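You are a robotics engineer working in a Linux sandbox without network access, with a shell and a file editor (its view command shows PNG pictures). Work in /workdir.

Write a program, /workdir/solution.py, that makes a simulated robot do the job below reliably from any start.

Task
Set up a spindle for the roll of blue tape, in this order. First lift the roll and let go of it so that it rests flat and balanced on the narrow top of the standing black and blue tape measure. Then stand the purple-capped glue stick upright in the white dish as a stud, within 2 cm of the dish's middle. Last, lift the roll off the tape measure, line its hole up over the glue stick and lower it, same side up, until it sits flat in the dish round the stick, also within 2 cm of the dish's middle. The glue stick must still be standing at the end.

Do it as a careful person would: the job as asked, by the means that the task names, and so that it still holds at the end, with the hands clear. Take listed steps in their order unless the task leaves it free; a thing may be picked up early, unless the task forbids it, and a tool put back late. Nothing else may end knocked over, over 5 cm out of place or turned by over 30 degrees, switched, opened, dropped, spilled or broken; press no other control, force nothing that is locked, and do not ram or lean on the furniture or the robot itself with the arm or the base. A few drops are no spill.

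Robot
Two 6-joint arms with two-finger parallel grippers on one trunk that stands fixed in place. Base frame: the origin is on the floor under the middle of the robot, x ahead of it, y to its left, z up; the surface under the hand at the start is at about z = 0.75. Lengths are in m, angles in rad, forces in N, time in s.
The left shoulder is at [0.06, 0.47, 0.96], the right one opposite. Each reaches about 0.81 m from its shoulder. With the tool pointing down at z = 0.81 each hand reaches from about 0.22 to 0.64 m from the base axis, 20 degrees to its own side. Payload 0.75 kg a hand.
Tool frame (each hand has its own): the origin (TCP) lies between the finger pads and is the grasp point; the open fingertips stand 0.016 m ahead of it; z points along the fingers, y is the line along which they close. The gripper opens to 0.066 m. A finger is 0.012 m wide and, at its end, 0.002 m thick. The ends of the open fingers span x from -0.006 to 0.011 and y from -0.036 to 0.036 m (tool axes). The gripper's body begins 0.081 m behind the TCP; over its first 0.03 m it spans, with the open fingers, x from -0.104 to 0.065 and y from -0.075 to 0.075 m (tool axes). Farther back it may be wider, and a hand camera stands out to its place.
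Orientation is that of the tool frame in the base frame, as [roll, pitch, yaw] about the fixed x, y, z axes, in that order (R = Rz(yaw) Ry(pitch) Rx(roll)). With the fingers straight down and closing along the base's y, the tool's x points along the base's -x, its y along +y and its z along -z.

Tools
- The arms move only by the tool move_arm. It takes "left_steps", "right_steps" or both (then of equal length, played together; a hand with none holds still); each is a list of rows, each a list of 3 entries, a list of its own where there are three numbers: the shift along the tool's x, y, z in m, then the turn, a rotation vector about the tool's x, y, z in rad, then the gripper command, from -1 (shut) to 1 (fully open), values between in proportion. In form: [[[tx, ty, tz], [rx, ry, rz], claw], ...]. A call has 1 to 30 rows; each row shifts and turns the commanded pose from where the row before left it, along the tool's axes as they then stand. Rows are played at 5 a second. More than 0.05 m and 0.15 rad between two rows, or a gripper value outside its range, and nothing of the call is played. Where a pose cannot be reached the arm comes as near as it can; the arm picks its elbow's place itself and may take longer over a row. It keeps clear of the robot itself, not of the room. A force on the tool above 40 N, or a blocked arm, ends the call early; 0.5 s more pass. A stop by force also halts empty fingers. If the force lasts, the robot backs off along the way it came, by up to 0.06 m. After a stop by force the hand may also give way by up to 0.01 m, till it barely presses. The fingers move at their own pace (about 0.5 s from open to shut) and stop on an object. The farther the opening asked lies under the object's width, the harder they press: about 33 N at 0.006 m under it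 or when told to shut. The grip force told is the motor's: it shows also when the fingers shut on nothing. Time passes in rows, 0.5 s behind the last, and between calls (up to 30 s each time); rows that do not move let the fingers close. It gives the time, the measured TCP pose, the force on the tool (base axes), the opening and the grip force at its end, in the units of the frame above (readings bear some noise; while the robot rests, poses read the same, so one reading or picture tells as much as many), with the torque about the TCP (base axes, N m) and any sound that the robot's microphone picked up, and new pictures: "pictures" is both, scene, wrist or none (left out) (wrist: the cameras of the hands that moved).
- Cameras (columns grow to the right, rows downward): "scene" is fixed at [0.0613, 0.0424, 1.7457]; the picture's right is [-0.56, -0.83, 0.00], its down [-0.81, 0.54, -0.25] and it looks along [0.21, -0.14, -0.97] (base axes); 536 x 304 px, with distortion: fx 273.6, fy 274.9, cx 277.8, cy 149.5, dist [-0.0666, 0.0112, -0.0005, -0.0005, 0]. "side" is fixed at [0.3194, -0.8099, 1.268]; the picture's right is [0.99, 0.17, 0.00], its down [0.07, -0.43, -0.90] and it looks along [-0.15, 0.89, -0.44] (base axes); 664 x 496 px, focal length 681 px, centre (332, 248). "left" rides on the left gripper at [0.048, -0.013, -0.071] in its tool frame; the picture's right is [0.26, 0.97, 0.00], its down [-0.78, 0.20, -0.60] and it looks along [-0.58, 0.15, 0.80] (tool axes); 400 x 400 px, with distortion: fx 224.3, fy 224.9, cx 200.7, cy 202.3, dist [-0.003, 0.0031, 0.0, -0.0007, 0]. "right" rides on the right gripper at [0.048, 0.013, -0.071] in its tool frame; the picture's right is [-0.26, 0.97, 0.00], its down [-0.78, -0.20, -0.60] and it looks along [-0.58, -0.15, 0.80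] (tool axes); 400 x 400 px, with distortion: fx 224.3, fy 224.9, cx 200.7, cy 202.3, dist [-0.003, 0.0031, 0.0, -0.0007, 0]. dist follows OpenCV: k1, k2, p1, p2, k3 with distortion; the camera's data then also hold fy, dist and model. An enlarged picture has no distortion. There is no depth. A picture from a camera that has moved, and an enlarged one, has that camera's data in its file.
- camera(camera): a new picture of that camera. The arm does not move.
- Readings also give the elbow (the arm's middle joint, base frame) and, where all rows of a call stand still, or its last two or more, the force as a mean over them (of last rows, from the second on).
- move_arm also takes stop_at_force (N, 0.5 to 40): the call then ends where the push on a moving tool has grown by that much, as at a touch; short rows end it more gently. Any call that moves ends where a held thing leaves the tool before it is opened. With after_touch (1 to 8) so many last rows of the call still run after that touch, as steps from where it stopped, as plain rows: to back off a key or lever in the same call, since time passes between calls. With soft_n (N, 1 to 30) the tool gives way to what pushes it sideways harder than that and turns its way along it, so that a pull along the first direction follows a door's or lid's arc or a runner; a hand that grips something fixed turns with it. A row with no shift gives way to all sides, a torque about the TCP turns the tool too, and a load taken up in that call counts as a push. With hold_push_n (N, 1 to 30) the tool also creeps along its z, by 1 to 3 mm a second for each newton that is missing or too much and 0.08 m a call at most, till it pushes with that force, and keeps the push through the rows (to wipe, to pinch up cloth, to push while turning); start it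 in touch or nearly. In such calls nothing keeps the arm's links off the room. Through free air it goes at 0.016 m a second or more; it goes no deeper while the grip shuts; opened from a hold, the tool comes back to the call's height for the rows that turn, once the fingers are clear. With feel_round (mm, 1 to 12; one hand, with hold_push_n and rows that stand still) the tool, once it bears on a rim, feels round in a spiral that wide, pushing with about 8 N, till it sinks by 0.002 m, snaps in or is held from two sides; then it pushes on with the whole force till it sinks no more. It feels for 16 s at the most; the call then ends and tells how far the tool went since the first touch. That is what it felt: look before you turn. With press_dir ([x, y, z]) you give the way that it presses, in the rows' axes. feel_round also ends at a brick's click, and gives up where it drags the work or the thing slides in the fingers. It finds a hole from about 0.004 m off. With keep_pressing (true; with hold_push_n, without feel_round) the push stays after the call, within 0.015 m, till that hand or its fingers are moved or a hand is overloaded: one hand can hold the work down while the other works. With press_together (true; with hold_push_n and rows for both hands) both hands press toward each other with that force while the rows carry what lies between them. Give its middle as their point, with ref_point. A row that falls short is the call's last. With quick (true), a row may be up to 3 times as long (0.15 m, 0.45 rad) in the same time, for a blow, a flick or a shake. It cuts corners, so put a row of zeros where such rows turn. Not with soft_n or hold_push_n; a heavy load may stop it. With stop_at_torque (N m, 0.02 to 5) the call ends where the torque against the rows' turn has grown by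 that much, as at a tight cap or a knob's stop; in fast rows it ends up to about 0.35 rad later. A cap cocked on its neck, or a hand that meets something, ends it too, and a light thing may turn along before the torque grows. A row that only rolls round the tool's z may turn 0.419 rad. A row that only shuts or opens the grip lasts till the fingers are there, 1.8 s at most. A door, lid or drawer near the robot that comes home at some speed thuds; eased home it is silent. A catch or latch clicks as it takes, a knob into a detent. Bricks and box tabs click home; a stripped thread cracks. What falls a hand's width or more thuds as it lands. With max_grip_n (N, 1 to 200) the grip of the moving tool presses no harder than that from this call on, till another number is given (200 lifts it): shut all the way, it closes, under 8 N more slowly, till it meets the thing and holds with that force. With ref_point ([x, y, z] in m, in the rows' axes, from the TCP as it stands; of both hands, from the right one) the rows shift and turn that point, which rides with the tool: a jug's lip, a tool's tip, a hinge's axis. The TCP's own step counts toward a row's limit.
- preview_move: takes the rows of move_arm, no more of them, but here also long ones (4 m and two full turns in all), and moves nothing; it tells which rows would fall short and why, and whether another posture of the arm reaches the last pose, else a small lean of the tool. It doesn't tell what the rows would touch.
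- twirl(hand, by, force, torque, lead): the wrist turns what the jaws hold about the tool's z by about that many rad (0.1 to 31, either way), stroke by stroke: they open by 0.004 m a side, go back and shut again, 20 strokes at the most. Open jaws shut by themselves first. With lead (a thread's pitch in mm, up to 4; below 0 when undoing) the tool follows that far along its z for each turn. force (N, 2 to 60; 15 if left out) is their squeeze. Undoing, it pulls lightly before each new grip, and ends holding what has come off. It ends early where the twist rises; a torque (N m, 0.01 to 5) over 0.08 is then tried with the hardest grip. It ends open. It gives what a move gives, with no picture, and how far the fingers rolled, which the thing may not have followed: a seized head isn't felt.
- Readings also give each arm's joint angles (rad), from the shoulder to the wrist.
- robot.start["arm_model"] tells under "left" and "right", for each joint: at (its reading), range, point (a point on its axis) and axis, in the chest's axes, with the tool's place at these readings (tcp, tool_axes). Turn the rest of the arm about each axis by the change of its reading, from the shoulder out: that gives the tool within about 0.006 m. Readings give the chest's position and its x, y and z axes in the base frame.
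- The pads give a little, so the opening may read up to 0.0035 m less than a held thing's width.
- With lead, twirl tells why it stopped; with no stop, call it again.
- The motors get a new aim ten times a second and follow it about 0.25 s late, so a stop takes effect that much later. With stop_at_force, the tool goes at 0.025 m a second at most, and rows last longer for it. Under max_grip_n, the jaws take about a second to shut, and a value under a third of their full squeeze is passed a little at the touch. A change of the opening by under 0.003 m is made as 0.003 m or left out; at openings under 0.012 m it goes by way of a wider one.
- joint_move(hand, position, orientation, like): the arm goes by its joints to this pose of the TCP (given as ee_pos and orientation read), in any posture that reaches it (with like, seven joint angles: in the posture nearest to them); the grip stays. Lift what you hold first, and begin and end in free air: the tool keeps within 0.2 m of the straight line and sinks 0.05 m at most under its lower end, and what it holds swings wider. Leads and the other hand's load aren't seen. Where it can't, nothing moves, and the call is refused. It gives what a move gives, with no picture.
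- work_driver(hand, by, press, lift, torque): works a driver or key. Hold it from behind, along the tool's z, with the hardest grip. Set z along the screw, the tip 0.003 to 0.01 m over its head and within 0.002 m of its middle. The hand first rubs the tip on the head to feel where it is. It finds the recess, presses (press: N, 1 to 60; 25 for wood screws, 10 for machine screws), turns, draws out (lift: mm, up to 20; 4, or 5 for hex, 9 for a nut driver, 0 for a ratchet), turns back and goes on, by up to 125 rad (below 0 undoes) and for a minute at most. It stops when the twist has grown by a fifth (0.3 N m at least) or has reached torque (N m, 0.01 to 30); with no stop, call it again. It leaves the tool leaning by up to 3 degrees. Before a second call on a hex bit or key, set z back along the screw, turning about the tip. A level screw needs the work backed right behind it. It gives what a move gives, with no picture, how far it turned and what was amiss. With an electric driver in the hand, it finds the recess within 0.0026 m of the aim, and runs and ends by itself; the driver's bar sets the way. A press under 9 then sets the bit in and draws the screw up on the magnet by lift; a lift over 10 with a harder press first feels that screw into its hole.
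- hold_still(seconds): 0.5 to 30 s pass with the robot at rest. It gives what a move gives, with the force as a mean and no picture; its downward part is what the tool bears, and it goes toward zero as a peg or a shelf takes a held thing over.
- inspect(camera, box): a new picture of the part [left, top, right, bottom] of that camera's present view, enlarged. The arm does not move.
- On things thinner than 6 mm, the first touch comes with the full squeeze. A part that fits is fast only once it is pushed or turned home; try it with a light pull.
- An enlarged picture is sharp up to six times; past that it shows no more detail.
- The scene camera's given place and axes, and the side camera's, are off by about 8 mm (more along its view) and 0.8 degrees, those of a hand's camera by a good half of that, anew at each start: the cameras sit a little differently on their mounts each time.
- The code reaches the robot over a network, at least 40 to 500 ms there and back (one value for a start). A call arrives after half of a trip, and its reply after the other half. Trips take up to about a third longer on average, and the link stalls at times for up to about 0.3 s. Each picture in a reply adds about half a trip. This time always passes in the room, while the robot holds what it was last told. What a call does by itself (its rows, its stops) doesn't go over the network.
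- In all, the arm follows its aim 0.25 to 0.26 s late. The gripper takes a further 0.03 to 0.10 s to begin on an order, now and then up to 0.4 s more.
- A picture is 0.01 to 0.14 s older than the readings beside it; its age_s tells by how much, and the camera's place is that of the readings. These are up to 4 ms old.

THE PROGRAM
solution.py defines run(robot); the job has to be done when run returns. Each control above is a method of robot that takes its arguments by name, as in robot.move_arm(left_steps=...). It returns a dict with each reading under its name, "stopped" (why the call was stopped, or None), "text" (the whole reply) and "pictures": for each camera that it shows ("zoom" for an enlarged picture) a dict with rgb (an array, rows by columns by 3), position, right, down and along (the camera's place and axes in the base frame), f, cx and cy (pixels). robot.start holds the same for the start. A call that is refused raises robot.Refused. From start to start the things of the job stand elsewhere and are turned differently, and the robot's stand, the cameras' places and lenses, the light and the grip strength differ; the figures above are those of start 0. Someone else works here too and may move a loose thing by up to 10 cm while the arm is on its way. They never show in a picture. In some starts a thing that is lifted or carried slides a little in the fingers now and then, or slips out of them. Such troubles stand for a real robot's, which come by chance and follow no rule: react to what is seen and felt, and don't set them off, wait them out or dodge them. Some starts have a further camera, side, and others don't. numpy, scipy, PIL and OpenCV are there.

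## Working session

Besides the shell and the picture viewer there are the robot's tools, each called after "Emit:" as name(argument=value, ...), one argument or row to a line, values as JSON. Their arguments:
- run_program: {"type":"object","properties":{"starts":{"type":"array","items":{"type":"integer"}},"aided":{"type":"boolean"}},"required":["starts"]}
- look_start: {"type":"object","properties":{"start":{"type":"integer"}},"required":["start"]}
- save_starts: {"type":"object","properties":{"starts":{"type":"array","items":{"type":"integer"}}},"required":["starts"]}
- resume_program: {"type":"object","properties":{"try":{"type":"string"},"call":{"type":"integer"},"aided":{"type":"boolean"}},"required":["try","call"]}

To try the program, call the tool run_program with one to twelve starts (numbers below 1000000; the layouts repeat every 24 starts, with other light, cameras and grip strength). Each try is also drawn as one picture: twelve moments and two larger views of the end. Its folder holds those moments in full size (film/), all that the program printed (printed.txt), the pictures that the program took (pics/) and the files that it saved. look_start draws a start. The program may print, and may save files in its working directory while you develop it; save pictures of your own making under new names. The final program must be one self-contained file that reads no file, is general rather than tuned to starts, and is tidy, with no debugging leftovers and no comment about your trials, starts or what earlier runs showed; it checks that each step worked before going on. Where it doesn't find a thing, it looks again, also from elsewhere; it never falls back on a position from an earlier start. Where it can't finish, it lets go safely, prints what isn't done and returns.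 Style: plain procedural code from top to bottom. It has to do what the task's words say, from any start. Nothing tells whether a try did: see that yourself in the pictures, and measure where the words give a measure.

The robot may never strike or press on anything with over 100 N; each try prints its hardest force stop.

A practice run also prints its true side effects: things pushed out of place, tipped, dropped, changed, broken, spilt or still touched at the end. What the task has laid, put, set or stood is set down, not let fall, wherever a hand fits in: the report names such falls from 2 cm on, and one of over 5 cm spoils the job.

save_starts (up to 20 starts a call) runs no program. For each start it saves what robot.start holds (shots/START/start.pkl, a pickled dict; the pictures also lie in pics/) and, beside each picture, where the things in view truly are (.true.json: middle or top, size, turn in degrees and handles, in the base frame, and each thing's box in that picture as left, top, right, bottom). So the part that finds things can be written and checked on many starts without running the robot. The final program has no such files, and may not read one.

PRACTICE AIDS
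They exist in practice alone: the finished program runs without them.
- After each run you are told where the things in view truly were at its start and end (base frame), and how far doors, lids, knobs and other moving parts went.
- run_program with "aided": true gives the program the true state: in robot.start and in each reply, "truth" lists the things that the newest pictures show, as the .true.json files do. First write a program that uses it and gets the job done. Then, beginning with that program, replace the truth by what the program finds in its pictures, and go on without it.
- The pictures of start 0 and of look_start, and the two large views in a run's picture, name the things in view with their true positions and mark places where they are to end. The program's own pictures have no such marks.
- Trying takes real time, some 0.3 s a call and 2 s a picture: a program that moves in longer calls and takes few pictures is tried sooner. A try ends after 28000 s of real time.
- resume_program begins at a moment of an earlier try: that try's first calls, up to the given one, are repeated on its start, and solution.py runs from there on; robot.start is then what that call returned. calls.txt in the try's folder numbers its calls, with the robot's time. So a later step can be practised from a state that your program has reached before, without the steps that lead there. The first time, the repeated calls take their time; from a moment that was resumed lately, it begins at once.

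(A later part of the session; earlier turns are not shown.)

```bash
cd /workdir && cat src/b_act.py
```

```text
# ---------------------------------------------------------------- moving
# The arm lags behind its commands, so every move is reckoned from the latest reading.

def tool(w, hand):
    reading = w['reading']
    return frame(reading[f'{hand}_ee_pos'], Rotation.from_euler('xyz', reading[f'{hand}_orientation']).as_rotvec())


def holding(w, hand):
    return w['held'] is not None and w['hand'] == hand


def feel_grasp(w, hand):
    name = w['held']
    if holding(w, hand) and abs(w['reading'][f'{hand}_finger_gap'] - WIDTH[name]) > 0.008:
        w['held'] = None
        raise RuntimeError(f'the {name} is not in the fingers')


def move(w, hand, goal, pace=0.025):
    """Command the difference between the goal and the reading. Gives what is still left of it."""
    now = tool(w, hand)
    shift = goal[:3, 3] - now[:3, 3]
    turn = Rotation.from_matrix(now[:3, :3].T @ goal[:3, :3]).as_rotvec()
    count = min(30, 1 + int(max(norm(shift) / pace, norm(turn) / 0.1)))
    rows = [[(shift @ (now @ frame(turn=turn * i / count))[:3, :3] / count).tolist(), (turn / count).tolist(),
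             w['claw'][hand]] for i in range(count)]
    w['reading'] = w['robot'].move_arm(**{f'{hand}_steps': rows})
    feel_grasp(w, hand)
    return goal[:3, 3] - tool(w, hand)[:3, 3]


def creep(w, hand, goal, drop, pull):
    """One step down that also takes up a share of the sideways miss, the outward part of it by the wrist alone.
    False if it meets more than the joints' friction, which is learnt from the steps that go freely."""
    now = tool(w, hand)
    miss = pull * (goal - now)[:3, 3] * (1, 1, 0)
    swing = np.cross(outward(hand, now), UP) * (miss @ outward(hand, now)) / WRIST
    short = -move(w, hand, nudged(now, np.r_[miss - drop * UP, swing]), pace=0.006)[2]
    push = w['reading'][f'{hand}_wrist_force'][2]
    if drop > 0.003 and short < 0.25 * drop:
        w['friction'].append(push)
    return push < max(np.percentile(w['friction'], 75), w['friction'][-1]) + 3.5


def height_over(w, hand, goal):
    return tool(w, hand)[2, 3] - goal[2, 3]


def set_claw(w, hand, claw, squeeze=200):
    w['claw'][hand] = claw
    w['reading'] = w['robot'].move_arm(**{f'{hand}_steps': [[[0, 0, 0], [0, 0, 0], claw]] * 3}, max_grip_n=squeeze)
    return w['reading'][f'{hand}_finger_gap']


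def let_go(w, hand):
    """Ease the grip before opening, or the pads flick the thing away as they spring back."""
    w['held'] = None
    for claw, squeeze in ((-1, 12), (-1, 4), (1, 4)):
        set_claw(w, hand, claw, squeeze)


def safe_level(w, hand, pose):
    """The pose, raised if need be so that the hand and its load clear everything on the table."""
    points = np.r_[HAND, body(w['held'], w['grasp'])] if holding(w, hand) else HAND
    return raised(pose, max(0, TABLE + 0.125 - carried(pose, points)[:, 2].min()))


def rise(w, hand):
    """Go straight up to the safe level. Till the friction of shoulder and elbow has turned round, the wrist alone
    follows and swings the hand inward, so the first steps are short and aim outward."""
    start = tool(w, hand)
    height, stuck = safe_level(w, hand, start)[2, 3] - start[2, 3], 1.0
    for _ in range(45):
        risen = height_over(w, hand, start)
        if risen > height - 0.008:
            return
        step = 0.0025 if risen < 0.017 < height - 0.008 else min(0.02, height - risen)
        creep(w, hand, frame(0.5 * step * stuck * outward(hand, start)) @ start, -step, pull=0.8)
        stuck = np.clip(1 - (height_over(w, hand, start) - risen) / step, 0, 1)
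    raise RuntimeError(f'the {hand} arm does not rise')


def outward(hand, pose):
    return frame(turn=bearing(hand, pose) * UP)[:3, 0]


def bearing(hand, pose):
    """The direction from a hand's shoulder to a pose."""
    return np.arctan2(*(pose[:2, 3] - SHOULDER[hand][:2])[::-1])


def twist(hand, pose):
    """How far a tool pose is turned on the wrist."""
    return np.angle(complex(pose[1, 1], -pose[0, 1]) / np.exp(1j * bearing(hand, pose)))


def wrist(pose):
    return pose[:3, 3] - WRIST * pose[:3, 2]


def within_reach(hand, pose):
    """The pose, drawn toward the shoulder if need be."""
    arm = wrist(pose) - SHOULDER[hand]
    beyond = max(0, 1 - np.sqrt(0.6 ** 2 - arm[2] ** 2) / norm(arm[:2]))
    return frame(-beyond * arm * (1, 1, 0)) @ pose


def travel(w, hand, goal):
    """Go to a pose at or above the safe level; a long turn goes by way of the straight wrist."""
    rise(w, hand)
    now, way = tool(w, hand), [goal]
    if abs(twist(hand, goal) - twist(hand, now)) > 1.8:
        way = [nudged(pose, np.r_[0, 0, 0, -twist(hand, pose) * UP]) for pose in (now, goal)] + way
    for pose in way:
        pose = within_reach(hand, safe_level(w, hand, pose))
        for _ in range(4):
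            if norm(move(w, hand, pose)) < 0.02:
                break
        else:
            raise RuntimeError(f'the {hand} arm does not get where it should')


def park_others(w, busy=None):
    for hand, shoulder in SHOULDER.items():
        goal = frame((0.3, 0.5 * np.sign(shoulder[1]), 1.03), (0, np.pi, 0))
        if hand != busy and norm(tool(w, hand)[:3, 3] - goal[:3, 3]) > 0.04:
            travel(w, hand, goal)


# ---------------------------------------------------------------- looking

def snap(w, camera, points=None, margin=0.015):
    """A view without distortion: all that the camera sees, or enlarged round the given points."""
    lens = w['robot'].start['pictures'][camera]
    on_hand = camera in SHOULDER
    view = dict(lens, base=tool(w, camera) if on_hand else camera_pose(lens), mount=w['mount'].get(camera, EYE))
    whole = np.array(lens['rgb'].shape[1::-1])
    middle = half = whole / 2
    if points is not None:
        points = carried(to_camera(view, w['bend'].get(camera, EYE)), points)
        pixels = project(view, points)
        size = np.ptp(pixels, axis=0) / 2 + margin * lens['f'] / max(points[:, 2].mean(), 0.01)
        half = half * np.clip((size / half).max(), 1 / 6, 1)
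        middle = np.clip((pixels.min(0) + pixels.max(0)) / 2, half, whole - half)
    box = np.round(np.r_[middle - half, middle + half]).astype(int).tolist()
    picture = w['robot'].inspect(camera=camera, box=box)['pictures']['zoom']
    rgb = picture['rgb'].astype(np.float32)
    view.update(picture, rgb=rgb, free=np.pad(np.ones_like(rgb[2:-2, 2:-2, 0], np.uint8), 2))
    if on_hand:
        view['base'] = camera_pose(picture) @ inv(w['given mount'][camera])
        for side in (-1, 1):
            points = carried(inv(view['mount']), finger(side, w['reading'][f'{camera}_finger_gap'], 0, 0.06))
            view['free'] = without(view['free'], silhouette(view, points), 4)
    return view


def look(w, camera, points=None, margin=0.015):
    """Like snap, with what the hand's load hides marked too."""
    view = snap(w, camera, points, margin)
    if holding(w, camera):
        cover(view, w['held'], inv(view['mount']) @ w['grasp'])
    return view


def look_out(w, hand, across):
    """Hold a hand camera over the table, this far to the hand's own side."""
    park_others(w, hand)
    travel(w, hand, frame((0.28, across * np.sign(SHOULDER[hand][1]), 1.03), (0, np.pi + 0.25, 0)))


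def calibrate(w, hand):
    """Find the hand camera's true place on the hand from the fingertips, seen against the bare table."""
    best, best_share = None, 0.7
    for across, claw in grid((0.3, 0.2, 0.4, 0.1), (1, 0.2)).tolist():
        look_out(w, hand, across)
        gap = set_claw(w, hand, claw)
        shape = [(finger(side, gap, 0, 0.02), 'dark', 1, None) for side in (-1, 1)]
        shape += [(finger(side, gap, 0.018, 0.05), None, 0, None) for side in (-1, 1)]
        view = snap(w, hand, carried(tool(w, hand), np.r_[shape[0][0], shape[1][0]]), 0.008)
        view.update(base=EYE, free=np.ones_like(view['free']))
        belief, share = fit(view, shape, (EYE, EYE, spread(shift=(10, 10, 10), turn=(2, 2, 2))))
        if share > best_share:
            best, best_share = belief, share
        if share > 0.88:
            break
    if not best:
        raise RuntimeError(f'the {hand} fingertips cannot be made out')
    w['mount'][hand], w['bend'][hand] = inv(best[1]) @ w['given mount'][hand], EYE
    set_claw(w, hand, 1)


def resting_poses(name):
    """The ways in which a thing may lie, in groups that differ only by a turn about the vertical."""
    turns = [frame(turn=turn * UP) for turn in np.arange(0, 2 * np.pi, 0.3)]
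    upright = frame((TABLE + HALF_HEIGHT[name]) * UP)
    if name == MEASURE:
        return [turns @ upright]
    if name == STICK:
        return [[upright], turns @ frame((TABLE + WIDTH[name] / 2) * UP, (0, np.pi / 2, 0))]
    return [[upright], [raised(upright, MEASURE_TOP - TABLE)]] if name == ROLL else [[upright]]


def first_belief(w, camera, name, pose):
    """A belief from a rough pose. Round things tell nothing of the bend about the vertical, so it stays in doubt."""
    bend = w['bend'].get(camera, EYE)
    if name in WIDTH and DISH in w['pose'] and apart(pose, w['pose'][DISH]) < 0.045 and pose[2, 3] < MEASURE_TOP:
        pose = raised(pose, DISH_FLOOR - TABLE)
    lean = 2 if pose[2, 3] > MEASURE_TOP else 0.3
    doubt = (8, 0) if camera not in SHOULDER else (8, 2.5) if bend is EYE else (6, 1.5)
    covariance = spread(doubt, (10, 10, 0.5), (lean, lean, 10 if name == MEASURE or fallen(pose) else 0))
    if camera in SHOULDER:
        covariance[3:6, 3:6] += np.outer(*[0.05 * tool(w, camera)[2, :3]] * 2)
    return bend, pose, covariance


def search(w, camera, view, name, spots):
    """Look for a thing in a view and check the candidates in enlarged ones. Gives a belief, or None."""
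    bend, best, best_share = w['bend'].get(camera, EYE), None, GOOD_FIT - 0.04
    for rests in resting_poses(name):
        shape = shape_of(name, rests[0])
        for rough in candidates(view, bend, shape, rests, spots) if best_share < 0.85 else ():
            close = look(w, camera, body(name, rough), 0.03)
            near = rough[:2, 3] + grid(*[np.arange(-0.04, 0.041, 0.003)] * 2)
            for pose in candidates(close, bend, shape, rests, near):
                belief, share = fit(close, shape, first_belief(w, camera, name, pose), anywhere=True)
                if share > best_share + 0.04:
                    best, best_share = belief, share
            if best_share > 0.7:
                break
    if best:
        w['pose'][name] = best[1]
    return best


def survey(w):
    """Find all things that lie on the table: from the fixed cameras, and what these miss from the hands."""
    spots = grid(np.arange(0.15, 0.65, 0.005), np.arange(-0.65, 0.65, 0.005))
    names = [name for name in (DISH, STICK, ROLL, MEASURE) if name != w['held']]
    missing = list(names)
    lookouts = [(camera, None) for camera in ('scene', 'side') if camera in w['robot'].start['pictures']]
    for camera, across in lookouts + [(hand, across) for across in (0.1, 0.35) for hand in SHOULDER]:
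        if across:
            look_out(w, camera, across)
        else:
            park_others(w)
        view = look(w, camera)
        if camera == 'scene':
            w['overview'] = view
        for name in names:
            if name == MEASURE and name in w['pose'] and ROLL in names and w['pose'][ROLL][2, 3] > MEASURE_TOP:
                w['pose'][name] = moved_to(w['pose'][name], w['pose'][ROLL])
            elif not search(w, camera, view, name, spots):
                continue
            missing = [other for other in missing if other != name]
            if name == ROLL:
                cover(view, name, to_camera(view, w['bend'].get(camera, EYE)) @ w['pose'][name])
        if not missing:
            return
    raise RuntimeError(f'the {missing[0]} is not to be found')


def locate(w, hand, name):
    """Find a thing near its last known place with the hand camera. Gives a belief, or None."""
    spots = w['pose'][name][:2, 3] + grid(*[np.arange(-0.14, 0.14, 0.004)] * 2)
    belief = search(w, hand, look(w, hand), name, spots)
    if belief:
        w['bend'][hand], w['looked from'] = belief[0], tool(w, hand)
    return belief


def follow(w, hand, name, belief, margin=0.015):
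    """Update a belief from where the hand is now. Also gives whether the picture showed the thing. A close fit is
    asked for where only the play in the joints could explain its place."""
    bend, pose, covariance = belief
    way = norm(tool(w, hand)[:3, 3] - w['looked from'][:3, 3])
    covariance = covariance + spread((0.5 + 10 * way, 0.15 + 3 * way))
    view = look(w, hand, body(name, pose), margin)
    for play, least, enough in (((0, 0), 18, GOOD_FIT), ((5, 1.5), 35, 0.75)):
        better, share = fit(view, shape_of(name, pose), (bend, pose, covariance + spread(play)), least)
        if share > enough:
            bend, pose, covariance = better
            break
    w['bend'][hand], w['pose'][name], w['looked from'] = bend, pose, tool(w, hand)
    return (bend, pose, covariance), share > enough


def viewpoint(w, hand, pose, point, spot):
    """The tool pose, shifted so that its camera sees the point at this spot of its picture."""
    camera = pose @ w['bend'][hand] @ w['mount'][hand]
    ray = camera[:3, :3] @ (*spot, 1)
    return frame(point - camera[:3, 3] - ray * (point[2] - camera[2, 3]) / ray[2]) @ pose


def read_winding(w, hand):
    """Which way round the tape runs on the roll, and so which side is up: 1 or -1, or 0 if no view is clear."""
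    votes = 0
    for turn in (0, 0.7, 1.5, -0.7, -1.5):
        pose = w['pose'][ROLL]
        above = raised(tool_for(pose, bearing(hand, pose) + turn, planned_grasp(0)), 0.125)
        travel(w, hand, viewpoint(w, hand, above, pose[:3, 3], (0, -0.55)))
        if belief := locate(w, hand, ROLL):
            votes += tooth(look(w, hand, body(ROLL, belief[1])), belief)
        _p(f'>> votes {votes}')
        if abs(votes) == 2:
            break
    return np.sign(votes)


def check_grasp(w, hand):
    """Measure how the held thing sits in the fingers. False if the picture does not show it clearly."""
    name = w['held']
    view = snap(w, hand, body(name, tool(w, hand) @ w['bend'][hand] @ w['grasp']), 0.01)
    slide = spread(shift=(4, 0.5, 4), turn=(1, 8, 0))
    belief, share = fit(dict(view, base=EYE), SHAPES[name], (EYE, w['grasp'], slide))
    if share > GOOD_FIT:
        w['grasp'] = belief[1]
    return share > GOOD_FIT


def confirm(w, hand, names, place):
    """Measure the things that should now stand one round the other at this place."""
    poses = {name: moved_to(w['pose'][name], place) for name in names}
    view = snap(w, hand, np.concatenate([body(name, pose) for name, pose in poses.items()]))
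    for name, pose in poses.items():
        belief, share = fit(view, SHAPES[name], (w['bend'][hand], pose, spread((1, 0.3), (6, 6, 3), (4, 4, 0))))
        if share < GOOD_FIT:
            raise RuntimeError(f'the {name} is not where it should be')
        w['pose'][name] = belief[1]
        cover(view, name, to_camera(view, belief[0]) @ belief[1])
< truncated lines 333-354 >
...* np.arctan2(norm(turn), axis @ place[:3, 2]) / max(norm(turn), 1e-9)) @ pose
    pose[:3, 3] = place[:3, 3] - pose[:3, :3] @ grasp[:3, 3]
    return pose


def best_heading(w, hand, name, grasp, place):
    """The cost and the heading of the easiest way for a hand to hold a thing at this place."""
    others = [body(other, pose)[::2] for other, pose in w['pose'].items()
              if other not in (name, w['held']) and apart(pose, place) > 0.04]
    obstacles = np.concatenate(others + [[(0, 0, 0)]])
    headings = bearing(hand, place) + np.radians(np.arange(-90, 91, 10))
    options = []
    for heading in [np.arctan2(place[1, 2], place[0, 2])] if fallen(place) else headings:
        pose = tool_for(place, heading, grasp)
        stretch = [norm(wrist(pose) + height * UP - SHOULDER[hand]) for height in (0, TABLE + 0.19 - pose[2, 3])]
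        strain = np.interp(stretch, (0, 0.2, 0.22, 0.55, 0.58, 2), (40, 1, 0, 0, 0.9, 300)).max()
        points = carried(pose, HAND)
        room = np.maximum(cdist(points[:, :2], obstacles[:, :2]), points[:, 2:] - obstacles[:, 2]).min()
        off_platform = (points[:, ::2] - PLATFORM_EDGE).max(1).min()
        crowding = 150 * max(0, 0.02 - room) + 300 * max(0, 0.008 - off_platform)
        options.append((abs(twist(hand, pose)) + strain + crowding, heading))
    return min(options)


def best_plan(w, name, target):
    """The cost, hand and grasp for carrying a thing to the target in one go."""
    options = []
    leans = (60, 65, 70) if fallen(w['pose'][name]) else (25,) if name in w['overturned'] else range(0, 26, 5)
    for hand in SHOULDER:
        for lean in np.radians(leans):
            grasp = planned_grasp(lean)
            cost = sum(best_heading(w, hand, name, grasp, place)[0] for place in (w['pose'][name], target))
            options.append((cost + 2 * lean, hand, grasp))
    return min(options, key=lambda option: option[0])


def relay_spot(w, name):
    """A bare place on the table that both hands reach."""
    view = w['overview']
    spots = grid(np.arange(0.27, 0.45, 0.02), np.arange(-0.12, 0.13, 0.02), [TABLE])
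    patch = lathe(*[(radius, 0) for radius in range(5, 56, 5)])
    wood = sample(warmth(view['rgb']), project(view, carried(to_camera(view, EYE), spots[:, None] + patch)))
    clutter = np.median(wood) - np.percentile(wood, 1, axis=1)
    room = cdist(spots[:, :2], [pose[:2, 3] for other, pose in w['pose'].items() if other != name]).min(1)
    stretch = cdist(spots[:, :2], [shoulder[:2] for shoulder in SHOULDER.values()]).max(1)
    cost = 3 * np.maximum(clutter, 0.3) + 20 * np.maximum(0.15 - room, 0) + 10 * np.maximum(stretch - 0.54, 0)
    return frame(spots[cost.argmin()] + HALF_HEIGHT[name] * UP)


def seat(w, name, base):
    """Where a thing is to rest on its base. The roll lies level a little toward the tape measure's slider."""
    pose = w['pose'][base]
    if base == MEASURE:
        return frame((*pose[:2, 3] + 0.0017 * pose[:2, 0], MEASURE_TOP + HALF_HEIGHT[name]))
    return frame((*pose[:2, 3], DISH_FLOOR + HALF_HEIGHT[name]))


def in_place(w, name, base, slack):
    pose, place = w['pose'][name], seat(w, name, base)
    return w['held'] != name and apart(pose, place) < slack and abs(pose - place)[2, 3] < 0.011 and tilt(pose) < 8


def progress(w):
    """How many of the steps the survey bears out."""
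    if not in_place(w, STICK, DISH, 0.04):
        return int(in_place(w, ROLL, MEASURE, 0.04))
    return 2 + in_place(w, ROLL, STICK, 0.04)


# ---------------------------------------------------------------- handling

def sink(w, hand, goal, height):
    """Go down through free air to this height over the goal."""
    for _ in range(12):
        left = height_over(w, hand, goal) - height
        if left < 0.003:
            return
        if norm(move(w, hand, raised(goal, height + max(0, left - 0.02)), pace=0.01)) > 0.03:
            break
    raise RuntimeError(f'the {hand} arm does not get where it should')


def line_up(w, hand, goal, entry):
    """Sink in short steps till the hand is right over the goal, staying above the height `entry`."""
    for _ in range(10):
        miss = (goal - tool(w, hand))[:2, 3]
        if norm(miss) < 0.0015 and abs(miss @ goal[:2, 1]) < 0.0006:
            return
        if height_over(w, hand, goal) < entry + 0.004:
            break
        creep(w, hand, goal, 0.0015, pull=0.8)
    if norm(miss) > 0.003 or abs(miss @ goal[:2, 1]) > 0.0013:
        raise RuntimeError('the hand does not line up')


def lower(w, hand, goal, height, pull):
    """Creep down to this height over the goal, in ever shorter steps. False if the hand meets something before."""
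    aim = height_over(w, hand, goal)
    while (now := height_over(w, hand, goal)) > height + 0.0007:
        drop = min(now - height, 0.012 if now > 0.018 else 0.0035 if abs(now) > 0.005 else 0.002)
        aim -= drop
        if aim < now - 0.045 or not creep(w, hand, goal, drop, pull):
            return False
    return True


def approach(w, name, target):
    """Bring the best hand for the carry over a thing, wherever it now lies. Gives hand, grasp and belief."""
    for _ in range(3):
        expected = w['pose'][name]
        cost, hand, grasp = best_plan(w, name, target)
        if cost > 3:
            cost, hand, grasp = best_plan(w, name, relay_spot(w, name))
        _p(f'>> {name} by {hand} cost {cost:.2f} lean {180 - tilt(grasp):.0f}')
        park_others(w, hand)
        heading = best_heading(w, hand, name, grasp, expected)[1]
        travel(w, hand, raised(tool_for(expected, heading, grasp), 0.125))
        belief = locate(w, hand, name)
        if not belief:
            break
        if apart(belief[1], expected) < 0.035 and belief[1][:3, 2] @ expected[:3, 2] > 0.8:
            return hand, grasp, belief
    raise RuntimeError(f'the {name} is not where it was')


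def headroom(grasp):
    """How far the roll is still above the dish's floor when the gripper comes down to the stick's top."""
    return 2 * HALF_HEIGHT[STICK] - HALF_HEIGHT[ROLL] - STICK_ROOM - grasp[2, 3]


def take(w, hand, name, grasp, heading, belief):
    """Go down round a thing, watching it, and shut the fingers. Gives how it sits in them."""
    entry = 0.055 if name == STICK and not fallen(belief[1]) else 0.016

    def goal():
        return tool_for(w['pose'][name], heading, grasp) @ inv(w['bend'][hand])

    for height in (0.04, 0.018, 0.012):
        aim = goal()
        sink(w, hand, aim, entry + height)
        belief, sighted = follow(w, hand, name, belief)
        if not sighted:
            raise RuntimeError(f'the {name} is not where it was')
        if height < 0.04 and apart(aim, goal()) < 0.002:
            break
    line_up(w, hand, goal(), entry)
    last = headroom(grasp) if name == ROLL and in_place(w, ROLL, STICK, 0.02) else 0
    if not lower(w, hand, goal(), last, pull=0.3) and height_over(w, hand, goal()) > last + 0.004:
        raise RuntimeError(f'the fingers do not pass the {name}')
    if abs(set_claw(w, hand, -1) - WIDTH[name]) > 0.008:
        raise RuntimeError(f'the {name} is not in the fingers')
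    return inv(tool(w, hand) @ belief[0]) @ belief[1]


def pick(w, name, target):
    """Lift a thing. The first time that the roll is taken off the table tells which side of it belongs up."""
    hand, grasp, belief = approach(w, name, target)
    if name == ROLL and belief[1][2, 3] < MEASURE_TOP:
        winding = read_winding(w, hand)
        w['winding'] = w['winding'] or winding
        w['overturned'] = [ROLL] if winding * w['winding'] < 0 else []
        hand, grasp, belief = approach(w, name, target)
    heading = best_heading(w, hand, name, grasp, belief[1])[1]
    w.update(grasp=take(w, hand, name, grasp, heading, belief), held=name, hand=hand)
    check_grasp(w, hand)
    rise(w, hand)
    check_grasp(w, hand)


def turn_over(w):
    """Roll the forearm and hold the roll up from below, so that the other hand takes it crosswise by its other face."""
    giver = w['hand']
    taker, side = ('right', -1) if giver == 'left' else ('left', 1)
    heading, across, grasp = side * np.radians(35), -side * np.radians(55), planned_grasp(np.radians(25))
    way = []
    for share in np.linspace(0, 1, 5):
        pose = frame(turn=-side * share * np.pi * frame(turn=heading * UP)[:3, 0]) @ tool_for(EYE, heading, w['grasp'])
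        way.append(frame((0.25, 0.04 * side, 1.13 - 0.2 * share) - wrist(pose)) @ pose)
    travel(w, giver, way[0])
    try:
        for pose in way[1:] + way[-1:]:
            move(w, giver, pose)
        pose = tool(w, giver) @ w['grasp'] @ frame(turn=(np.pi, 0, 0))
        if tilt(pose) > 8:
            raise RuntimeError(f'the {giver} hand does not turn the roll over')
        travel(w, taker, viewpoint(w, taker, raised(tool_for(pose, across, grasp), 0.11), pose[:3, 3], (0, -0.3)))
        w['looked from'] = tool(w, taker)
        belief, sighted = follow(w, taker, ROLL, (EYE, pose, spread((8, 2.5), (20, 20, 15), (4, 4, 0))), 0.04)
        if not sighted:
            raise RuntimeError(f'the {taker} hand does not see the roll')
        grasp = take(w, taker, ROLL, grasp, across, belief)
        let_go(w, giver)
        w.update(grasp=grasp, held=ROLL, hand=taker)
    finally:
        if not holding(w, taker):
            set_claw(w, taker, 1)
        move(w, taker, raised(tool(w, taker), 0.05))
        park_others(w, giver)
        for pose in way[-2::-1]:
            move(w, giver, pose)
    park_others(w, taker)


def size_up(w, hand, base, above):
    """Measure the base past the load, from both sides of the pose above it. Gives a belief."""
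    expected, belief = w['pose'][base], None
    across, up = (0.2, 0.4) if base == DISH else (0.55, 0.55)
    for side, height in ((-1, 0.05), (1, 0), (-1, 0), (1, 0.1), (-1, 0)):
        sight = carried(w['pose'][base], SHAPES[base][1 if base == STICK else 0][0]).mean(0)
        travel(w, hand, viewpoint(w, hand, raised(safe_level(w, hand, above), height), sight, (side * across, -up)))
        if belief:
            belief, sighted = follow(w, hand, base, belief)
            if sighted:
                return belief
        check_grasp(w, hand)
        belief = locate(w, hand, base) or belief
        if belief and (apart(belief[1], expected) > 0.06 or fallen(belief[1])):
            break
    raise RuntimeError(f'the {base} is not where it was')


def put(w, base):
    """Set the held thing down on its base, or with no base on a relay spot."""
    name, hand = w['held'], w['hand']
    place = seat(w, name, base) if base else relay_spot(w, name)
    heading = best_heading(w, hand, name, w['grasp'], place)[1]
    entry = 2 * HALF_HEIGHT[STICK] if base == STICK else 0.002

    def goal():
        return tool_for(seat(w, name, base) if base else place, heading, w['grasp']) @ inv(w['bend'][hand])

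    belief = size_up(w, hand, base, raised(goal(), entry + 0.06)) if base else None
    travel(w, hand, raised(goal(), entry + 0.06))
    sighted = not base
    for height in (0.05, 0.035, 0.022, 0.012):
        sink(w, hand, goal(), entry + height)
        check_grasp(w, hand)
        if base:
            belief, in_sight = follow(w, hand, base, belief)
            sighted = in_sight or (sighted and base == STICK)
    if not sighted:
        raise RuntimeError(f'the {base} is not where it was')
    if base:
        line_up(w, hand, goal(), entry)
    if base == MEASURE and lower(w, hand, goal(), 0.006, pull=0.7):
        belief = follow(w, hand, base, belief)[0]
    last = 0.001 if base else -0.012
    if base == STICK:
        last = max(last, headroom(w['grasp']))
    touched = not lower(w, hand, goal(), last, pull=0.6)
    if not (base or touched) or height_over(w, hand, goal()) > 0.011:
        raise RuntimeError(f'the {name} does not come to rest where it should')
    if touched:
        creep(w, hand, goal(), -0.004, pull=0)
    for _ in range(6):
        if base == MEASURE and apart(goal(), tool(w, hand)) > 0.0007:
            creep(w, hand, goal(), 0, pull=0.7)
    _p(f'>> touch {touched} at {1000 * height_over(w, hand, goal()):.1f}')
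    w['pose'][name] = tool(w, hand) @ w['bend'][hand] @ w['grasp']
    let_go(w, hand)
    rise(w, hand)
    confirm(w, hand, {DISH: (STICK, DISH), STICK: (STICK, ROLL, DISH)}.get(base, (name,)), w['pose'][name])
    _p(f">> {name} put on {base}: off {1000 * (w['pose'][name] - (seat(w, name, base) if base else place))[:3, 3]} mm, tilt {tilt(w['pose'][name]):.1f}")


def transfer(w, name, base):
    """Carry a thing to its base, or to a relay spot if the hand does not reach there. True if it is on its base.
    A thing that rests only a little askew is set down afresh once."""
    if w['held'] is None:
        pick(w, name, seat(w, name, base))
        if name in w['overturned']:
            turn_over(w)
    ready = w['held'] == name and name not in w['overturned'] and tilt(w['grasp']) > 135
    put(w, base if ready and best_heading(w, w['hand'], name, w['grasp'], seat(w, name, base))[0] < 3 else None)
    if not in_place(w, name, base, 0.008 if base == DISH else 0.012):
        return False
    if tilt(w['pose'][name]) > 4.5 and base not in w['set afresh']:
        w['set afresh'].add(base)
        return False
    return base != STICK or in_place(w, name, DISH, 0.016)


def attempt(w, action, *arguments):
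    """Do something that may go wrong. Gives its result, or None after saying what went wrong."""
    try:
        return action(w, *arguments)
    except (RuntimeError, ValueError, cv2.error, w['robot'].Refused) as trouble:
        print(f'Setback: {trouble}.')
        for hand in SHOULDER:
            if w['claw'][hand] < 1 and not holding(w, hand):
                set_claw(w, hand, 1)


def work(w):
    """Look at the table and go on with the first step that is still open. True once none is left."""
    for hand in SHOULDER:
        if hand not in w['bend']:
            calibrate(w, hand)
    survey(w)
    w['done'] = min(w['done'], progress(w))
    if w['done'] == len(STEPS):
        return True
    w['done'] += transfer(w, *STEPS[w['done']])
    return False


def run(robot):
    """Work till a last look finds all steps done. `w` holds all that is known of the robot and the things."""
    w = dict(robot=robot, reading=robot.start, claw=dict.fromkeys(SHOULDER, 1), bend={}, pose={}, held=None,
             friction=[6.0], winding=0, overturned=[], done=0)
    w['set afresh'] = set()
    w['given mount'] = {hand: inv(tool(w, hand)) @ camera_pose(robot.start['pictures'][hand]) for hand in SHOULDER}
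    w['mount'] = dict(w['given mount'])
    for _ in range(18):
        if attempt(w, work):
            print('The spindle is set up.')
            return
    for _ in range(3):
        if w['held']:
            attempt(w, put, None)
    attempt(w, park_others)
    left = [f'putting the {name} on the {base}' for name, base in STEPS[w['done']:]]
    print(f"Not done: {', '.join(left + ['the final check'])}.")
```

```bash
cd /workdir && sed -n 328,358p src/b_act.py; cat src/dev.py
```

```text
        belief, share = fit(view, SHAPES[name], (w['bend'][hand], pose, spread((1, 0.3), (6, 6, 3), (4, 4, 0))))
        if share < GOOD_FIT:
            raise RuntimeError(f'the {name} is not where it should be')
        w['pose'][name] = belief[1]
        cover(view, name, to_camera(view, belief[0]) @ belief[1])


# ---------------------------------------------------------------- planning

HAND = np.concatenate([finger(side, 0.066, *np.arange(0, 0.09, 0.01)) for side in (-1, 1)] + [
    grid(np.linspace(-0.104, 0.065, 12), np.linspace(-0.075, 0.075, 11), [-0.081]),
    grid([0.03, 0.05, 0.07], np.linspace(-0.035, 0.035, 5), [-0.06])])


def planned_grasp(lean):
    """How a thing is to sit in the fingers so that they lean outward by `lean` when it is upright. A steep lean is
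    for a fallen stick, which is taken nearer to its cap."""
    along = 0.015 if lean > np.pi / 4 else 0
    return frame((0.001, 0, 0.01), (0, np.pi + lean, 0)) @ frame(-along * UP)


def tool_for(place, heading, grasp):
    """The tool pose that holds a thing with its middle at the place and its axis along the place's."""
    pose = frame(turn=heading * UP) @ frame(turn=(0, np.pi, 0))
    axis = pose[:3, :3] @ grasp[:3, 2]
    turn = np.cross(axis, place[:3, 2])
    pose = frame(turn=turn * np.arctan2(norm(turn), axis @ place[:3, 2]) / max(norm(turn), 1e-9)) @ pose
    pose[:3, 3] = place[:3, 3] - pose[:3, :3] @ grasp[:3, 3]
    return pose




# ======================= development wrapper (not part of the final program)
import pickle as _pk, traceback as _tb, sys as _sys, time as _time
np.set_printoptions(precision=1, suppress=True, linewidth=200)
_TN={ROLL:'insulating tape',MEASURE:'tape measure',STICK:'glue stick',DISH:'trinket dish'}
_D=dict(truth={},log=[],n=0,out=open('dev.txt','w'),calls=0,w=None)
def _p(*a): print(*a,file=_D['out'],flush=True)
_print=print
def print(*a,**k):
    _print(*a,**k)
    if 'file' not in k: _print('>>',*a,file=_D['out'],flush=True)
class _Spy:
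    def __init__(s,r): s.r=r; s.start=r.start; s.Refused=r.Refused; s.note(r.start)
    def note(s,o):
        t=o.get('truth')
        if isinstance(t,dict): t=t.get('things')
        for x in t or []: _D['truth'][x['name']]=dict(x,call=_D['calls'])
    def __getattr__(s,k):
        def f(**a):
            _D['calls']+=1
            o=getattr(s.r,k)(**a); s.note(o)
            if o.get('stopped'): _p('   STOPPED',o['stopped'],'|',o['text'][:200].replace('\n',' '))
            elif 'sound' in o.get('text','').lower(): _p('   SOUND',[l for l in o['text'].split('\n') if 'sound' in l.lower()])
            return o
        return f
def _tr(name):
    t=_D['truth'].get(_TN.get(name))
    return '' if not t else f"T[{t['call']}] {np.array(t['centre'])*1e3} tilt {t.get('tilt')} yaw {t.get('yaw')}"
def _rv(T): return np.degrees(Rotation.from_matrix(T[:3,:3]).as_rotvec())
_fit=fit
def _draw(view,shape,b,label):
    im=(255*(view['rgb'][...,::-1]/255)**.7).astype(np.uint8).copy()
    im[view['free']==0]=(im[view['free']==0]*.7+(40,0,0)).astype(np.uint8)
    seen=to_camera(view,b[0])@b[1];mm=.001*view['f']/max(seen[2,3],.05)
    try:
        sp,n,e=match_outlines(view,shape,seen,max(3,.5*mm),1.5*mm);u=project(view,carried(seen,sp));r=((u-e)*n).sum(1)
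        for a,x in zip(u,r): cv2.circle(im,tuple(np.round(a).astype(int).tolist()),1,(0,255,0) if abs(x)<.3*mm+.5 else (0,0,255),-1)
    except Exception as ex: label+=' ERR'
    cv2.putText(im,label,(3,14),0,.5,(0,255,255),1);return im
def _note(view,shape,belief,b,q,who):
    name=next((n for n in SHAPES if SHAPES[n] is shape),STICK if shape is FALLEN_STICK else 'other');k=_D['n'];_D['n']+=1
    cv2.imwrite(f'd{k:03}.jpg',_draw(view,shape,b,f'{k} {who} {name} {q:.2f}'))
    _D['log'].append(dict(k=k,who=who,name=name,shape=shape if name=='other' or shape is FALLEN_STICK else None,view=dict(view,rgb=view['rgb'].astype(np.uint8)),prior=belief,post=b,share=q,truth=dict(_D['truth']),call=_D['calls']))
    rel=inv(view['base']@b[0])@b[1];rel0=inv(view['base']@belief[0])@belief[1]
    _p(f"  fit{k} c{_D['calls']} {who} {name} q={q:.2f} pose {b[1][:3,3]*1e3} tilt {tilt(b[1]):.1f} rel {rel[:3,3]*1e3} d {(rel-rel0)[:3,3]*1e3} bend {b[0][:3,3]*1e3} {_rv(b[0])} {_tr(name)}")
def fit(view,shape,belief,*a,**k):
    b,q=_fit(view,shape,belief,*a,**k);who=_sys._getframe(1).f_code.co_name
    _note(view,shape,belief,b,q,who)
    return b,q
_move=move
def move(w,hand,goal,*a,**k):
    _D['w']=w;r=_move(w,hand,goal,*a,**k);T=tool(w,hand);o=goal[:2,3]-SHOULDER[hand][:2];H=frame(turn=np.arctan2(o[1],o[0])*UP)[:3,:3]
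    fr=_sys._getframe(1);who=fr.f_code.co_name
    if who=='creep': who=fr.f_back.f_code.co_name;short=T[2,3]-goal[2,3];goal=fr.f_locals['goal'];who+=f' short {short*1e3:.1f}'
    _p(f"c{_D['calls']} t{w['reading']['clock']:.0f} {who} {hand[0]} at {T[:3,3]*1e3} err {H.T@(T[:3,3]-goal[:3,3])*1e3} rot {H.T@_rv(T@inv(goal))} gap {w['reading'][hand+'_finger_gap']*1e3:.1f} F {H.T@w['reading'][hand+'_wrist_force']}")
    if _WATCH and w['held'] and who.startswith(('lower','put')) and T[2,3]-goal[2,3]<.004:
        v=snap(w,hand);t=_D['truth'].get(_TN[w['held']]);e=(tool(w,hand)@w['bend'][hand]@w['grasp'])[:3,3]
        _D.setdefault('watch',[]).append(dict(view=dict(v,rgb=v['rgb'].astype(np.uint8)),bend=w['bend'][hand],grasp=w['grasp'],pose=dict(w['pose']),truth=dict(_D['truth']),call=_D['calls'],held=w['held'],height=T[2,3]-goal[2,3]))
        _p('      W',w['held'],'est',e*1e3,' '.join(n[:4]+str(np.array(_D['truth'][_TN[n]]['centre'])*1e3)+str(_D['truth'][_TN[n]].get('tilt')) for n in SHAPES if _TN[n] in _D['truth'] and _D['truth'][_TN[n]]['call']==_D['calls']))
    return r
_WATCH=False
_run=run
def run(robot):
    t0=_time.process_time()
    try: _run(_Spy(robot))
    except Exception:
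        _print('EXC',_tb.format_exc().strip().split('\n')[-1],[f.name for f in _tb.extract_tb(_sys.exc_info()[2])][2:]);_p(_tb.format_exc())
    finally:
        _pk.dump(_D['log'],open('fits.pkl','wb'));_pk.dump(_D.get('watch',[]),open('watch.pkl','wb'));_print('calls',_D['calls'],'fits',_D['n'],'cpu',round(_time.process_time()-t0))
```

```bash
cd /workdir && cat src/a_see.py
```

```text
"""Set up a spindle: the roll onto the tape measure, the glue stick into the dish, the roll over the stick.

Things are found by colour and measured by fitting their known outlines to the pictures. The hand cameras
also measure the bend (how far the true hand lies from its readings) and how a thing sits in the fingers.
Poses are 4 x 4 matrices. A belief is (bend, pose of a thing, covariance of the two).
"""
import cv2
import numpy as np
from scipy.ndimage import gaussian_filter1d
from scipy.spatial.distance import cdist
from scipy.spatial.transform import Rotation

ROLL, MEASURE, STICK, DISH = 'roll', 'tape measure', 'glue stick', 'dish'
TABLE = 0.75
DISH_FLOOR = TABLE + 0.0075
MEASURE_TOP = TABLE + 0.0665
STEPS = ((ROLL, MEASURE), (STICK, DISH), (ROLL, STICK))
HALF_HEIGHT = {ROLL: 0.0095, MEASURE: 0.0347, STICK: 0.0485, DISH: 0.0107}
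WIDTH = {ROLL: 0.061, STICK: 0.024}
SHOULDER = {'left': np.array([0.06, 0.47, 0.96]), 'right': np.array([0.06, -0.47, 0.96])}
STICK_ROOM = 0.071  # how far behind the grasp point the stick may reach before it meets the gripper
WRIST = 0.2  # from the wrist's middle to the grasp point
PLATFORM_EDGE = (0.18, 0.832)  # x and z of the edge of the robot's own platform, which the arm keeps clear of
GOOD_FIT = 0.55
UP = np.array([0.0, 0.0, 1.0])
EYE = np.eye(4)
inv, norm = np.linalg.inv, np.linalg.norm


# ---------------------------------------------------------------- geometry

def frame(position=(0, 0, 0), turn=(0, 0, 0)):
    pose = np.zeros(np.shape(turn)[:-1] + (4, 4)) + EYE
    pose[..., :3, :3] = Rotation.from_rotvec(turn).as_matrix()
    pose[..., :3, 3] = position
    return pose


def nudged(pose, change):
    """The pose shifted by change[:3] and turned by change[3:] about its own origin."""
    result = frame(turn=change[..., 3:]) @ pose
    result[..., :3, 3] = pose[:3, 3] + change[..., :3]
    return result


def raised(pose, height):
    return frame(height * UP) @ pose


def moved_to(pose, place):
    """The pose, slid along the table to the place."""
    return frame((place - pose)[:3, 3] * (1, 1, 0)) @ pose


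def carried(pose, points):
    return points @ pose[..., :3, :3].swapaxes(-1, -2) + pose[..., None, :3, 3]


def tilt(pose):
    return np.degrees(np.arccos(np.clip(pose[2, 2], -1, 1)))


def apart(a, b):
    return norm(a[:2, 3] - b[:2, 3])


def grid(*axes):
    return np.stack(np.meshgrid(*axes, indexing='ij'), -1).reshape(-1, len(axes))


def spread(bend=(0, 0), shift=(0, 0, 0), turn=(0, 0, 0)):
    """A belief's covariance from the bend's shift and turn and the thing's shifts and turns (mm and degrees)."""
    deviation = np.r_[np.repeat(bend, 3), shift, turn] * np.tile(np.repeat([0.001, np.pi / 180], 3), 2)
    return np.diag(deviation ** 2 + 1e-12)


# ---------------------------------------------------------------- shapes
# A shape lists convex parts from back to front: (corner points, colour, sign, side). The sign is 1 where the
# colour lies inside the part's outline, -1 where it lies outside, and 0 for a part that only hides others.
# A part with a side shows only from that direction; a part with no colour is left out of the search.

def lathe(*rings, corners=48):
    """A round body from (radius, height) pairs in mm."""
    angle = np.arange(corners) * 2 * np.pi / corners
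    return np.concatenate([np.c_[r * np.cos(angle), r * np.sin(angle), np.full(corners, z)] for r, z in rings]) / 1000


def measure_shape():
    """The tape measure: an arched case, a blue disc on each side, a belt clip and a blue slider on its +x shoulder."""
    angle = np.arange(0, 201, 10)
    radius = np.interp(angle, range(0, 201, 20), [36, 34.7, 35.8, 34.4, 32.7, 31.4, 31.6, 32.8, 33, 32.7, 36.4])
    arch = np.c_[radius * np.cos(np.radians(angle)) - 1.7, radius * np.sin(np.radians(angle))]
    profile = np.r_[arch, [(-35.8, -28.9), (-33.2, -33), (32.6, -33), (35.9, -25.2)]]
    layers = ((0.962, -15.6), (1, -13.4), (1, 13.4), (0.962, 15.6))
    shape = [(np.concatenate([np.insert(size * profile, 1, y, axis=1) for size, y in layers]) / 1000, 'dark', 1, None)]
    for side in (-1, 1):
        disc = carried(frame((-0.0018, 0, 0.0008), (-side * np.pi / 2, 0, 0)), lathe((26.4, 15.6), (25.9, 18.7)))
        shape.append((disc, None, 1, np.array([0, side, 0])))
    shape.append((grid((-11.3, 10.5), (18, 20), (-19.5, 26.5)) / 1000, None, 0, None))
    oval = 1000 * lathe((1, 0), corners=24)
    oval = np.sign(oval) * abs(oval) ** 0.7
    slider = np.r_[oval * (9.4, 7.2, 0), oval * (8.5, 8, 0) + 2.5 * UP] / 1000
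    shoulder = frame((0.0212, 0, 0.0261), (0, 0.63, 0))
    return shape + [(carried(shoulder, slider), 'blue', 1, shoulder[:3, 2])]


def finger(side, gap, *depths):
    """Cross-sections of a finger at these depths behind its tip, in the tool frame."""
    tip = np.array([(6, 0, 16), (-4, 0, 16), (6, 1.6, 16), (-4, 1.6, 16)]) / 1000
    taper = np.array([(8.8, 2.9, -30), (-10.4, 2.9, -30), (5.7, 13.9, -30), (-10.4, 13.9, -30)]) / 30
    return (np.concatenate([tip + taper * depth for depth in depths]) + (0, gap / 2, 0)) * (1, side, 1)


CAP = ((8.9, 48.5), (11.4, 47), (12.4, 45.2), (12.5, 42), (12.4, 10.2))
SHAPES = {
    ROLL: [(lathe((31, -9.5), (31, 9.5)), None, 1, None), (lathe((31, 9.5)), 'blue', 1, None),
           (lathe((20.4, 9.5)), 'blue', -1, None)],
    MEASURE: measure_shape(),
    STICK: [(lathe(*CAP, (12.45, -48.5)), None, 0, None), (lathe(*CAP), 'purple', 1, None)],
    DISH: [(lathe((54.2, 12), (55, 10.7), (53.8, 9.1), (41.8, -5), (35, -12)), 'white', 1, None)],
}
FALLEN_STICK = [(SHAPES[STICK][0][0], 'white', 1, None), SHAPES[STICK][1]]


def fallen(pose):
    return tilt(pose) > 45


def shape_of(name, pose):
    return FALLEN_STICK if name == STICK and fallen(pose) else SHAPES[name]


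def body(name, pose):
    return carried(pose, SHAPES[name][0][0])


# ---------------------------------------------------------------- pictures
# A view is a picture with its camera at base @ bend @ mount, and a mask of the pixels that nothing known hides.

def project(view, points):
    return view['f'] * points[..., :2] / np.maximum(points[..., 2:], 0.005) + (view['cx'] - 0.5, view['cy'] - 0.5)


def sample(image, pixels):
    pixels = pixels.astype(np.float32)
    return cv2.remap(image, pixels[..., 0], pixels[..., 1], cv2.INTER_LINEAR)


def warmth(rgb, colour=None):
    """High on the wooden table, lower on white, black and blue; for purple, low on purple alone."""
    return np.log(rgb + 8) @ ((-1, 2, -1) if colour == 'purple' else (1, 0, -1))


def colour_map(rgb, colour):
    """How well each pixel has the named colour, from 0 to 1."""
    def ramp(value, none, full):
        return np.clip((value - none) / (full - none), 0, 1)

    red, green, blue = np.log(rgb + 8).transpose(2, 0, 1)
    if colour == 'blue':
        return ramp(blue - red, 0, 0.5) * ramp(green - red, -0.15, 0.1)
    if colour == 'purple':
        return ramp(np.minimum(red, blue) - green, 0.05, 0.3)
    shade = ramp(rgb.mean(2), 35, 90) if colour == 'white' else ramp(rgb.mean(2), 220, 120)
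    return ramp(red - blue, 0.8, 0.35) * shade


def camera_pose(picture):
    axes = np.column_stack([picture['right'], picture['down'], picture['along']])
    return frame(picture['position'], Rotation.from_matrix(axes).as_rotvec())


def to_camera(view, bend):
    return inv(view['base'] @ bend @ view['mount'])


def silhouette(view, points):
    hull = cv2.convexHull(np.round(project(view, points)).astype(np.int32))
    return cv2.fillConvexPoly(np.zeros_like(view['free']), hull, 1)


def without(free, mask, margin):
    return free & (1 - cv2.dilate(mask, np.ones((2 * margin + 1,) * 2, np.uint8)))


def cover(view, name, seen):
    """Mark what a thing hides; `seen` is its pose before the camera."""
    mask = silhouette(view, body(name, seen))
    if name == ROLL:
        rims = [silhouette(view, carried(seen, lathe((17, z)))) for z in (-9.5, 9.5)]
        mask &= 1 - (rims[0] & rims[1])
    view['free'] = without(view['free'], mask, 4)


# ---------------------------------------------------------------- finding and measuring

def faces(seen, points, side):
    """Whether a part that shows from one side only has that side toward the camera."""
    ray = inv(seen)[..., :3, 3] - points.mean(0)
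    return side is None or ray @ side > 0.15 * norm(ray, axis=-1)


def likeness(view, shape, seen):
    """For many poses before the camera: how well the parts' colours end at their outlines."""
    angle = np.arange(12) * np.pi / 6
    ways = np.c_[np.cos(angle), np.sin(angle)]
    margin = (0.003 * view['f'] / np.maximum(seen[:, 2, 3], 0.05) + 0.7)[:, None, None] * ways
    total = np.ones(len(seen))
    for points, colour, sign, side in shape:
        if colour:
            image = colour_map(view['rgb'], colour)
            pixels = project(view, carried(seen, points[::1 + len(points) // 40]))
            rim = np.take_along_axis(pixels, (pixels @ ways.T).argmax(1)[..., None], 1)
            contrast = sign * (sample(image, rim - margin) - sample(image, rim + margin))
            shown = (sample(view['free'], rim).T * faces(seen, points, side)).T
            total *= np.maximum(np.where(shown, contrast, 0.3 * (side is not None)).mean(1), 0)
    return total


def candidates(view, bend, shape, rests, spots):
    """The three likeliest poses of a shape that lies in one of the given ways at one of the given spots."""
    points, colour = shape[-1][:2]
    world = to_camera(view, bend)
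    size = norm(points.std(0)) * view['f'] / max(world[2] @ (*spots.mean(0), TABLE, 1), 0.1)
    hint = cv2.GaussianBlur(colour_map(view['rgb'], colour) * view['free'], (0, 0), 0.7 * size)
    poses, scores = [], []
    for rest in rests:
        trial = np.repeat(rest[None], len(spots), 0)
        trial[:, :2, 3] = spots
        trial = trial[sample(hint, project(view, carried(world @ trial, points.mean(0)[None])))[:, 0] > 0.08]
        if len(trial):
            poses.extend(trial)
            scores.extend(likeness(view, shape, world @ trial))
    best = []
    for i in np.argsort(scores)[::-1]:
        if len(best) == 3 or scores[i] < 0.03:
            break
        if all(apart(poses[i], pose) > 0.015 for pose in best):
            best.append(poses[i])
    return best


def outline(view, seen, points, spacing):
    """Evenly spread points on a convex part's outline, with their outward normals in the picture."""
    pixels = project(view, carried(seen, points))
    hull = cv2.convexHull(pixels.astype(np.float32), returnPoints=False)[:, 0]
    hull = np.r_[hull, hull[0]]
    sides = np.diff(pixels[hull], axis=0)
    length = norm(sides, axis=1) + 1e-9
    way = np.r_[0, np.cumsum(length)]
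    spots = np.linspace(0, way[-1], int(np.clip(way[-1] / spacing, 12, 300)), endpoint=False)
    i = np.searchsorted(way, spots, 'right') - 1
    share = ((spots - way[i]) / length[i])[:, None]
    return points[hull[i]] * (1 - share) + points[hull[i + 1]] * share, sides[i, ::-1] * (1, -1) / length[i, None]


def edge_offsets(view, pixels, normals, reach, colour, sign):
    """How far along each normal the clearest step from cool to warm lies; nan where there is none."""
    steps = np.arange(-reach - 4, reach + 4.01, 0.5)
    lines = pixels[:, None] + normals[:, None] * steps[:, None]
    colours = sample(view['rgb'], lines)
    slope = 2 * norm(gaussian_filter1d(colours, 2, axis=1, order=1), axis=2)
    warming = 2 * sign * gaussian_filter1d(warmth(colours, colour), 2.5, axis=1, order=1)
    score = (np.sqrt(slope) * warming * sample(view['free'], lines) / (1 + (steps / reach) ** 2))[:, 8:-8]
    rows = np.arange(len(pixels))
    near = score.argmax(1)[:, None] + np.arange(3, 14)
    best = near[rows, slope[rows[:, None], near].argmax(1)]
    before, peak, after = (slope[rows, best + i] for i in (-1, 0, 1))
    offset = steps[best] + 0.25 * (before - after) / np.minimum(before - 2 * peak + after, -1e-6)
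    return np.where((score.max(1) > 0.02) & (peak >= np.maximum(before, after)), offset, np.nan)


def match_outlines(view, shape, seen, reach, spacing):
    """The visible outline points of a shape, their normals, and the pixels of the edges found for them."""
    free, matches = view['free'], [np.zeros((0, 7))]
    core = silhouette(view, carried(seen, shape[0][0]))
    for points, colour, sign, side in reversed(shape):
        if sign:
            shown = free if faces(seen, points, side) else without(free, core, 1)
            spots, normals = outline(view, seen, points, spacing)
            pixels = project(view, carried(seen, spots))
            edges = pixels + normals * edge_offsets(view, pixels, normals, reach, colour, sign)[:, None]
            matches.append(np.c_[spots, normals, edges][sample(shown, pixels[None])[0] > 0])
        free = without(free, silhouette(view, carried(seen, points)), 2)
    return np.split(np.concatenate(matches), [3, 5], axis=1)


def fit(view, shape, belief, least=35, anywhere=False):
    """Update a belief from a picture; with `anywhere`, its place on the table is a mere first guess. Also gives
    the share of the visible outline points that lie on edges, counted out of no fewer than `least`."""
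    bend, pose, covariance = belief
    prior = inv(covariance + spread(shift=(100 * anywhere, 100 * anywhere, 0)))

    def seen(change):
        return to_camera(view, nudged(bend, change[..., :6])) @ nudged(pose, change[..., 6:])

    def refine(change, reach):
        mm = 0.001 * view['f'] / max(seen(change)[2, 3], 0.05)
        for width in np.maximum(reach * mm * np.array([1, 0.8, 0.5, 0.3, 0.2, 0.1]), 3):
            spots, normals, edges = match_outlines(view, shape, seen(change), width, 1.5 * mm)
            visible, found = len(spots), ~np.isnan(edges[:, 0])
            if found.sum() < 12:
                return belief, 0.0
            for _ in range(3):
                trials = seen(change + 1e-6 * np.eye(13, 12, -1))
                misses = ((project(view, carried(trials, spots)) - edges) * normals).sum(2)[:, found]
                miss, slopes = misses[0], (misses[1:] - misses[0]) / 1e-6
                weight = 1 / (1 + (4 * miss / width) ** 2) / (mm + 1) ** 2
                information = slopes * weight @ slopes.T + prior
                change = change - np.linalg.solve(information, slopes @ (weight * miss) + prior @ change)
        share = (abs(miss) < 0.3 * mm + 0.5).sum() / max(visible, least)
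        return (nudged(bend, change[:6]), nudged(pose, change[6:]), inv(information)), share

    guesses = np.random.default_rng(0).normal(size=(4000, 12)) @ np.linalg.cholesky(covariance).T
    likeliest = guesses[likeness(view, shape, seen(guesses)).argmax()]
    results = [refine(np.zeros(12), 1.5), refine(np.zeros(12), 6), refine(likeliest, 3)]
    return max(results, key=lambda result: result[1])


def tooth(view, belief):
    """The tape's loose end is a saw tooth on the roll's outline. Gives the way it points, 1 or -1; 0 if unclear."""
    seen = to_camera(view, belief[0]) @ belief[1]
    mm = 0.001 * view['f'] / seen[2, 3]
    spots, normals = outline(view, seen, SHAPES[ROLL][0][0], 0.7 * mm)
    heights = edge_offsets(view, project(view, carried(seen, spots)), normals, 2 * mm, 'blue', 1) / mm
    pattern = np.r_[np.zeros(6), np.exp(-np.arange(20) / 3.5)]
    pieces = np.array([np.roll(heights, -i)[:len(pattern)] for i in range(len(heights))])
    pieces = np.nan_to_num(pieces - pieces.mean(1, keepdims=True))
    pieces /= np.hypot(norm(pieces, axis=1, keepdims=True), 0.2) * norm(pattern - pattern.mean())
    return int((pieces @ pattern).max() > 0.78) - int((pieces @ pattern[::-1]).max() > 0.78)
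```

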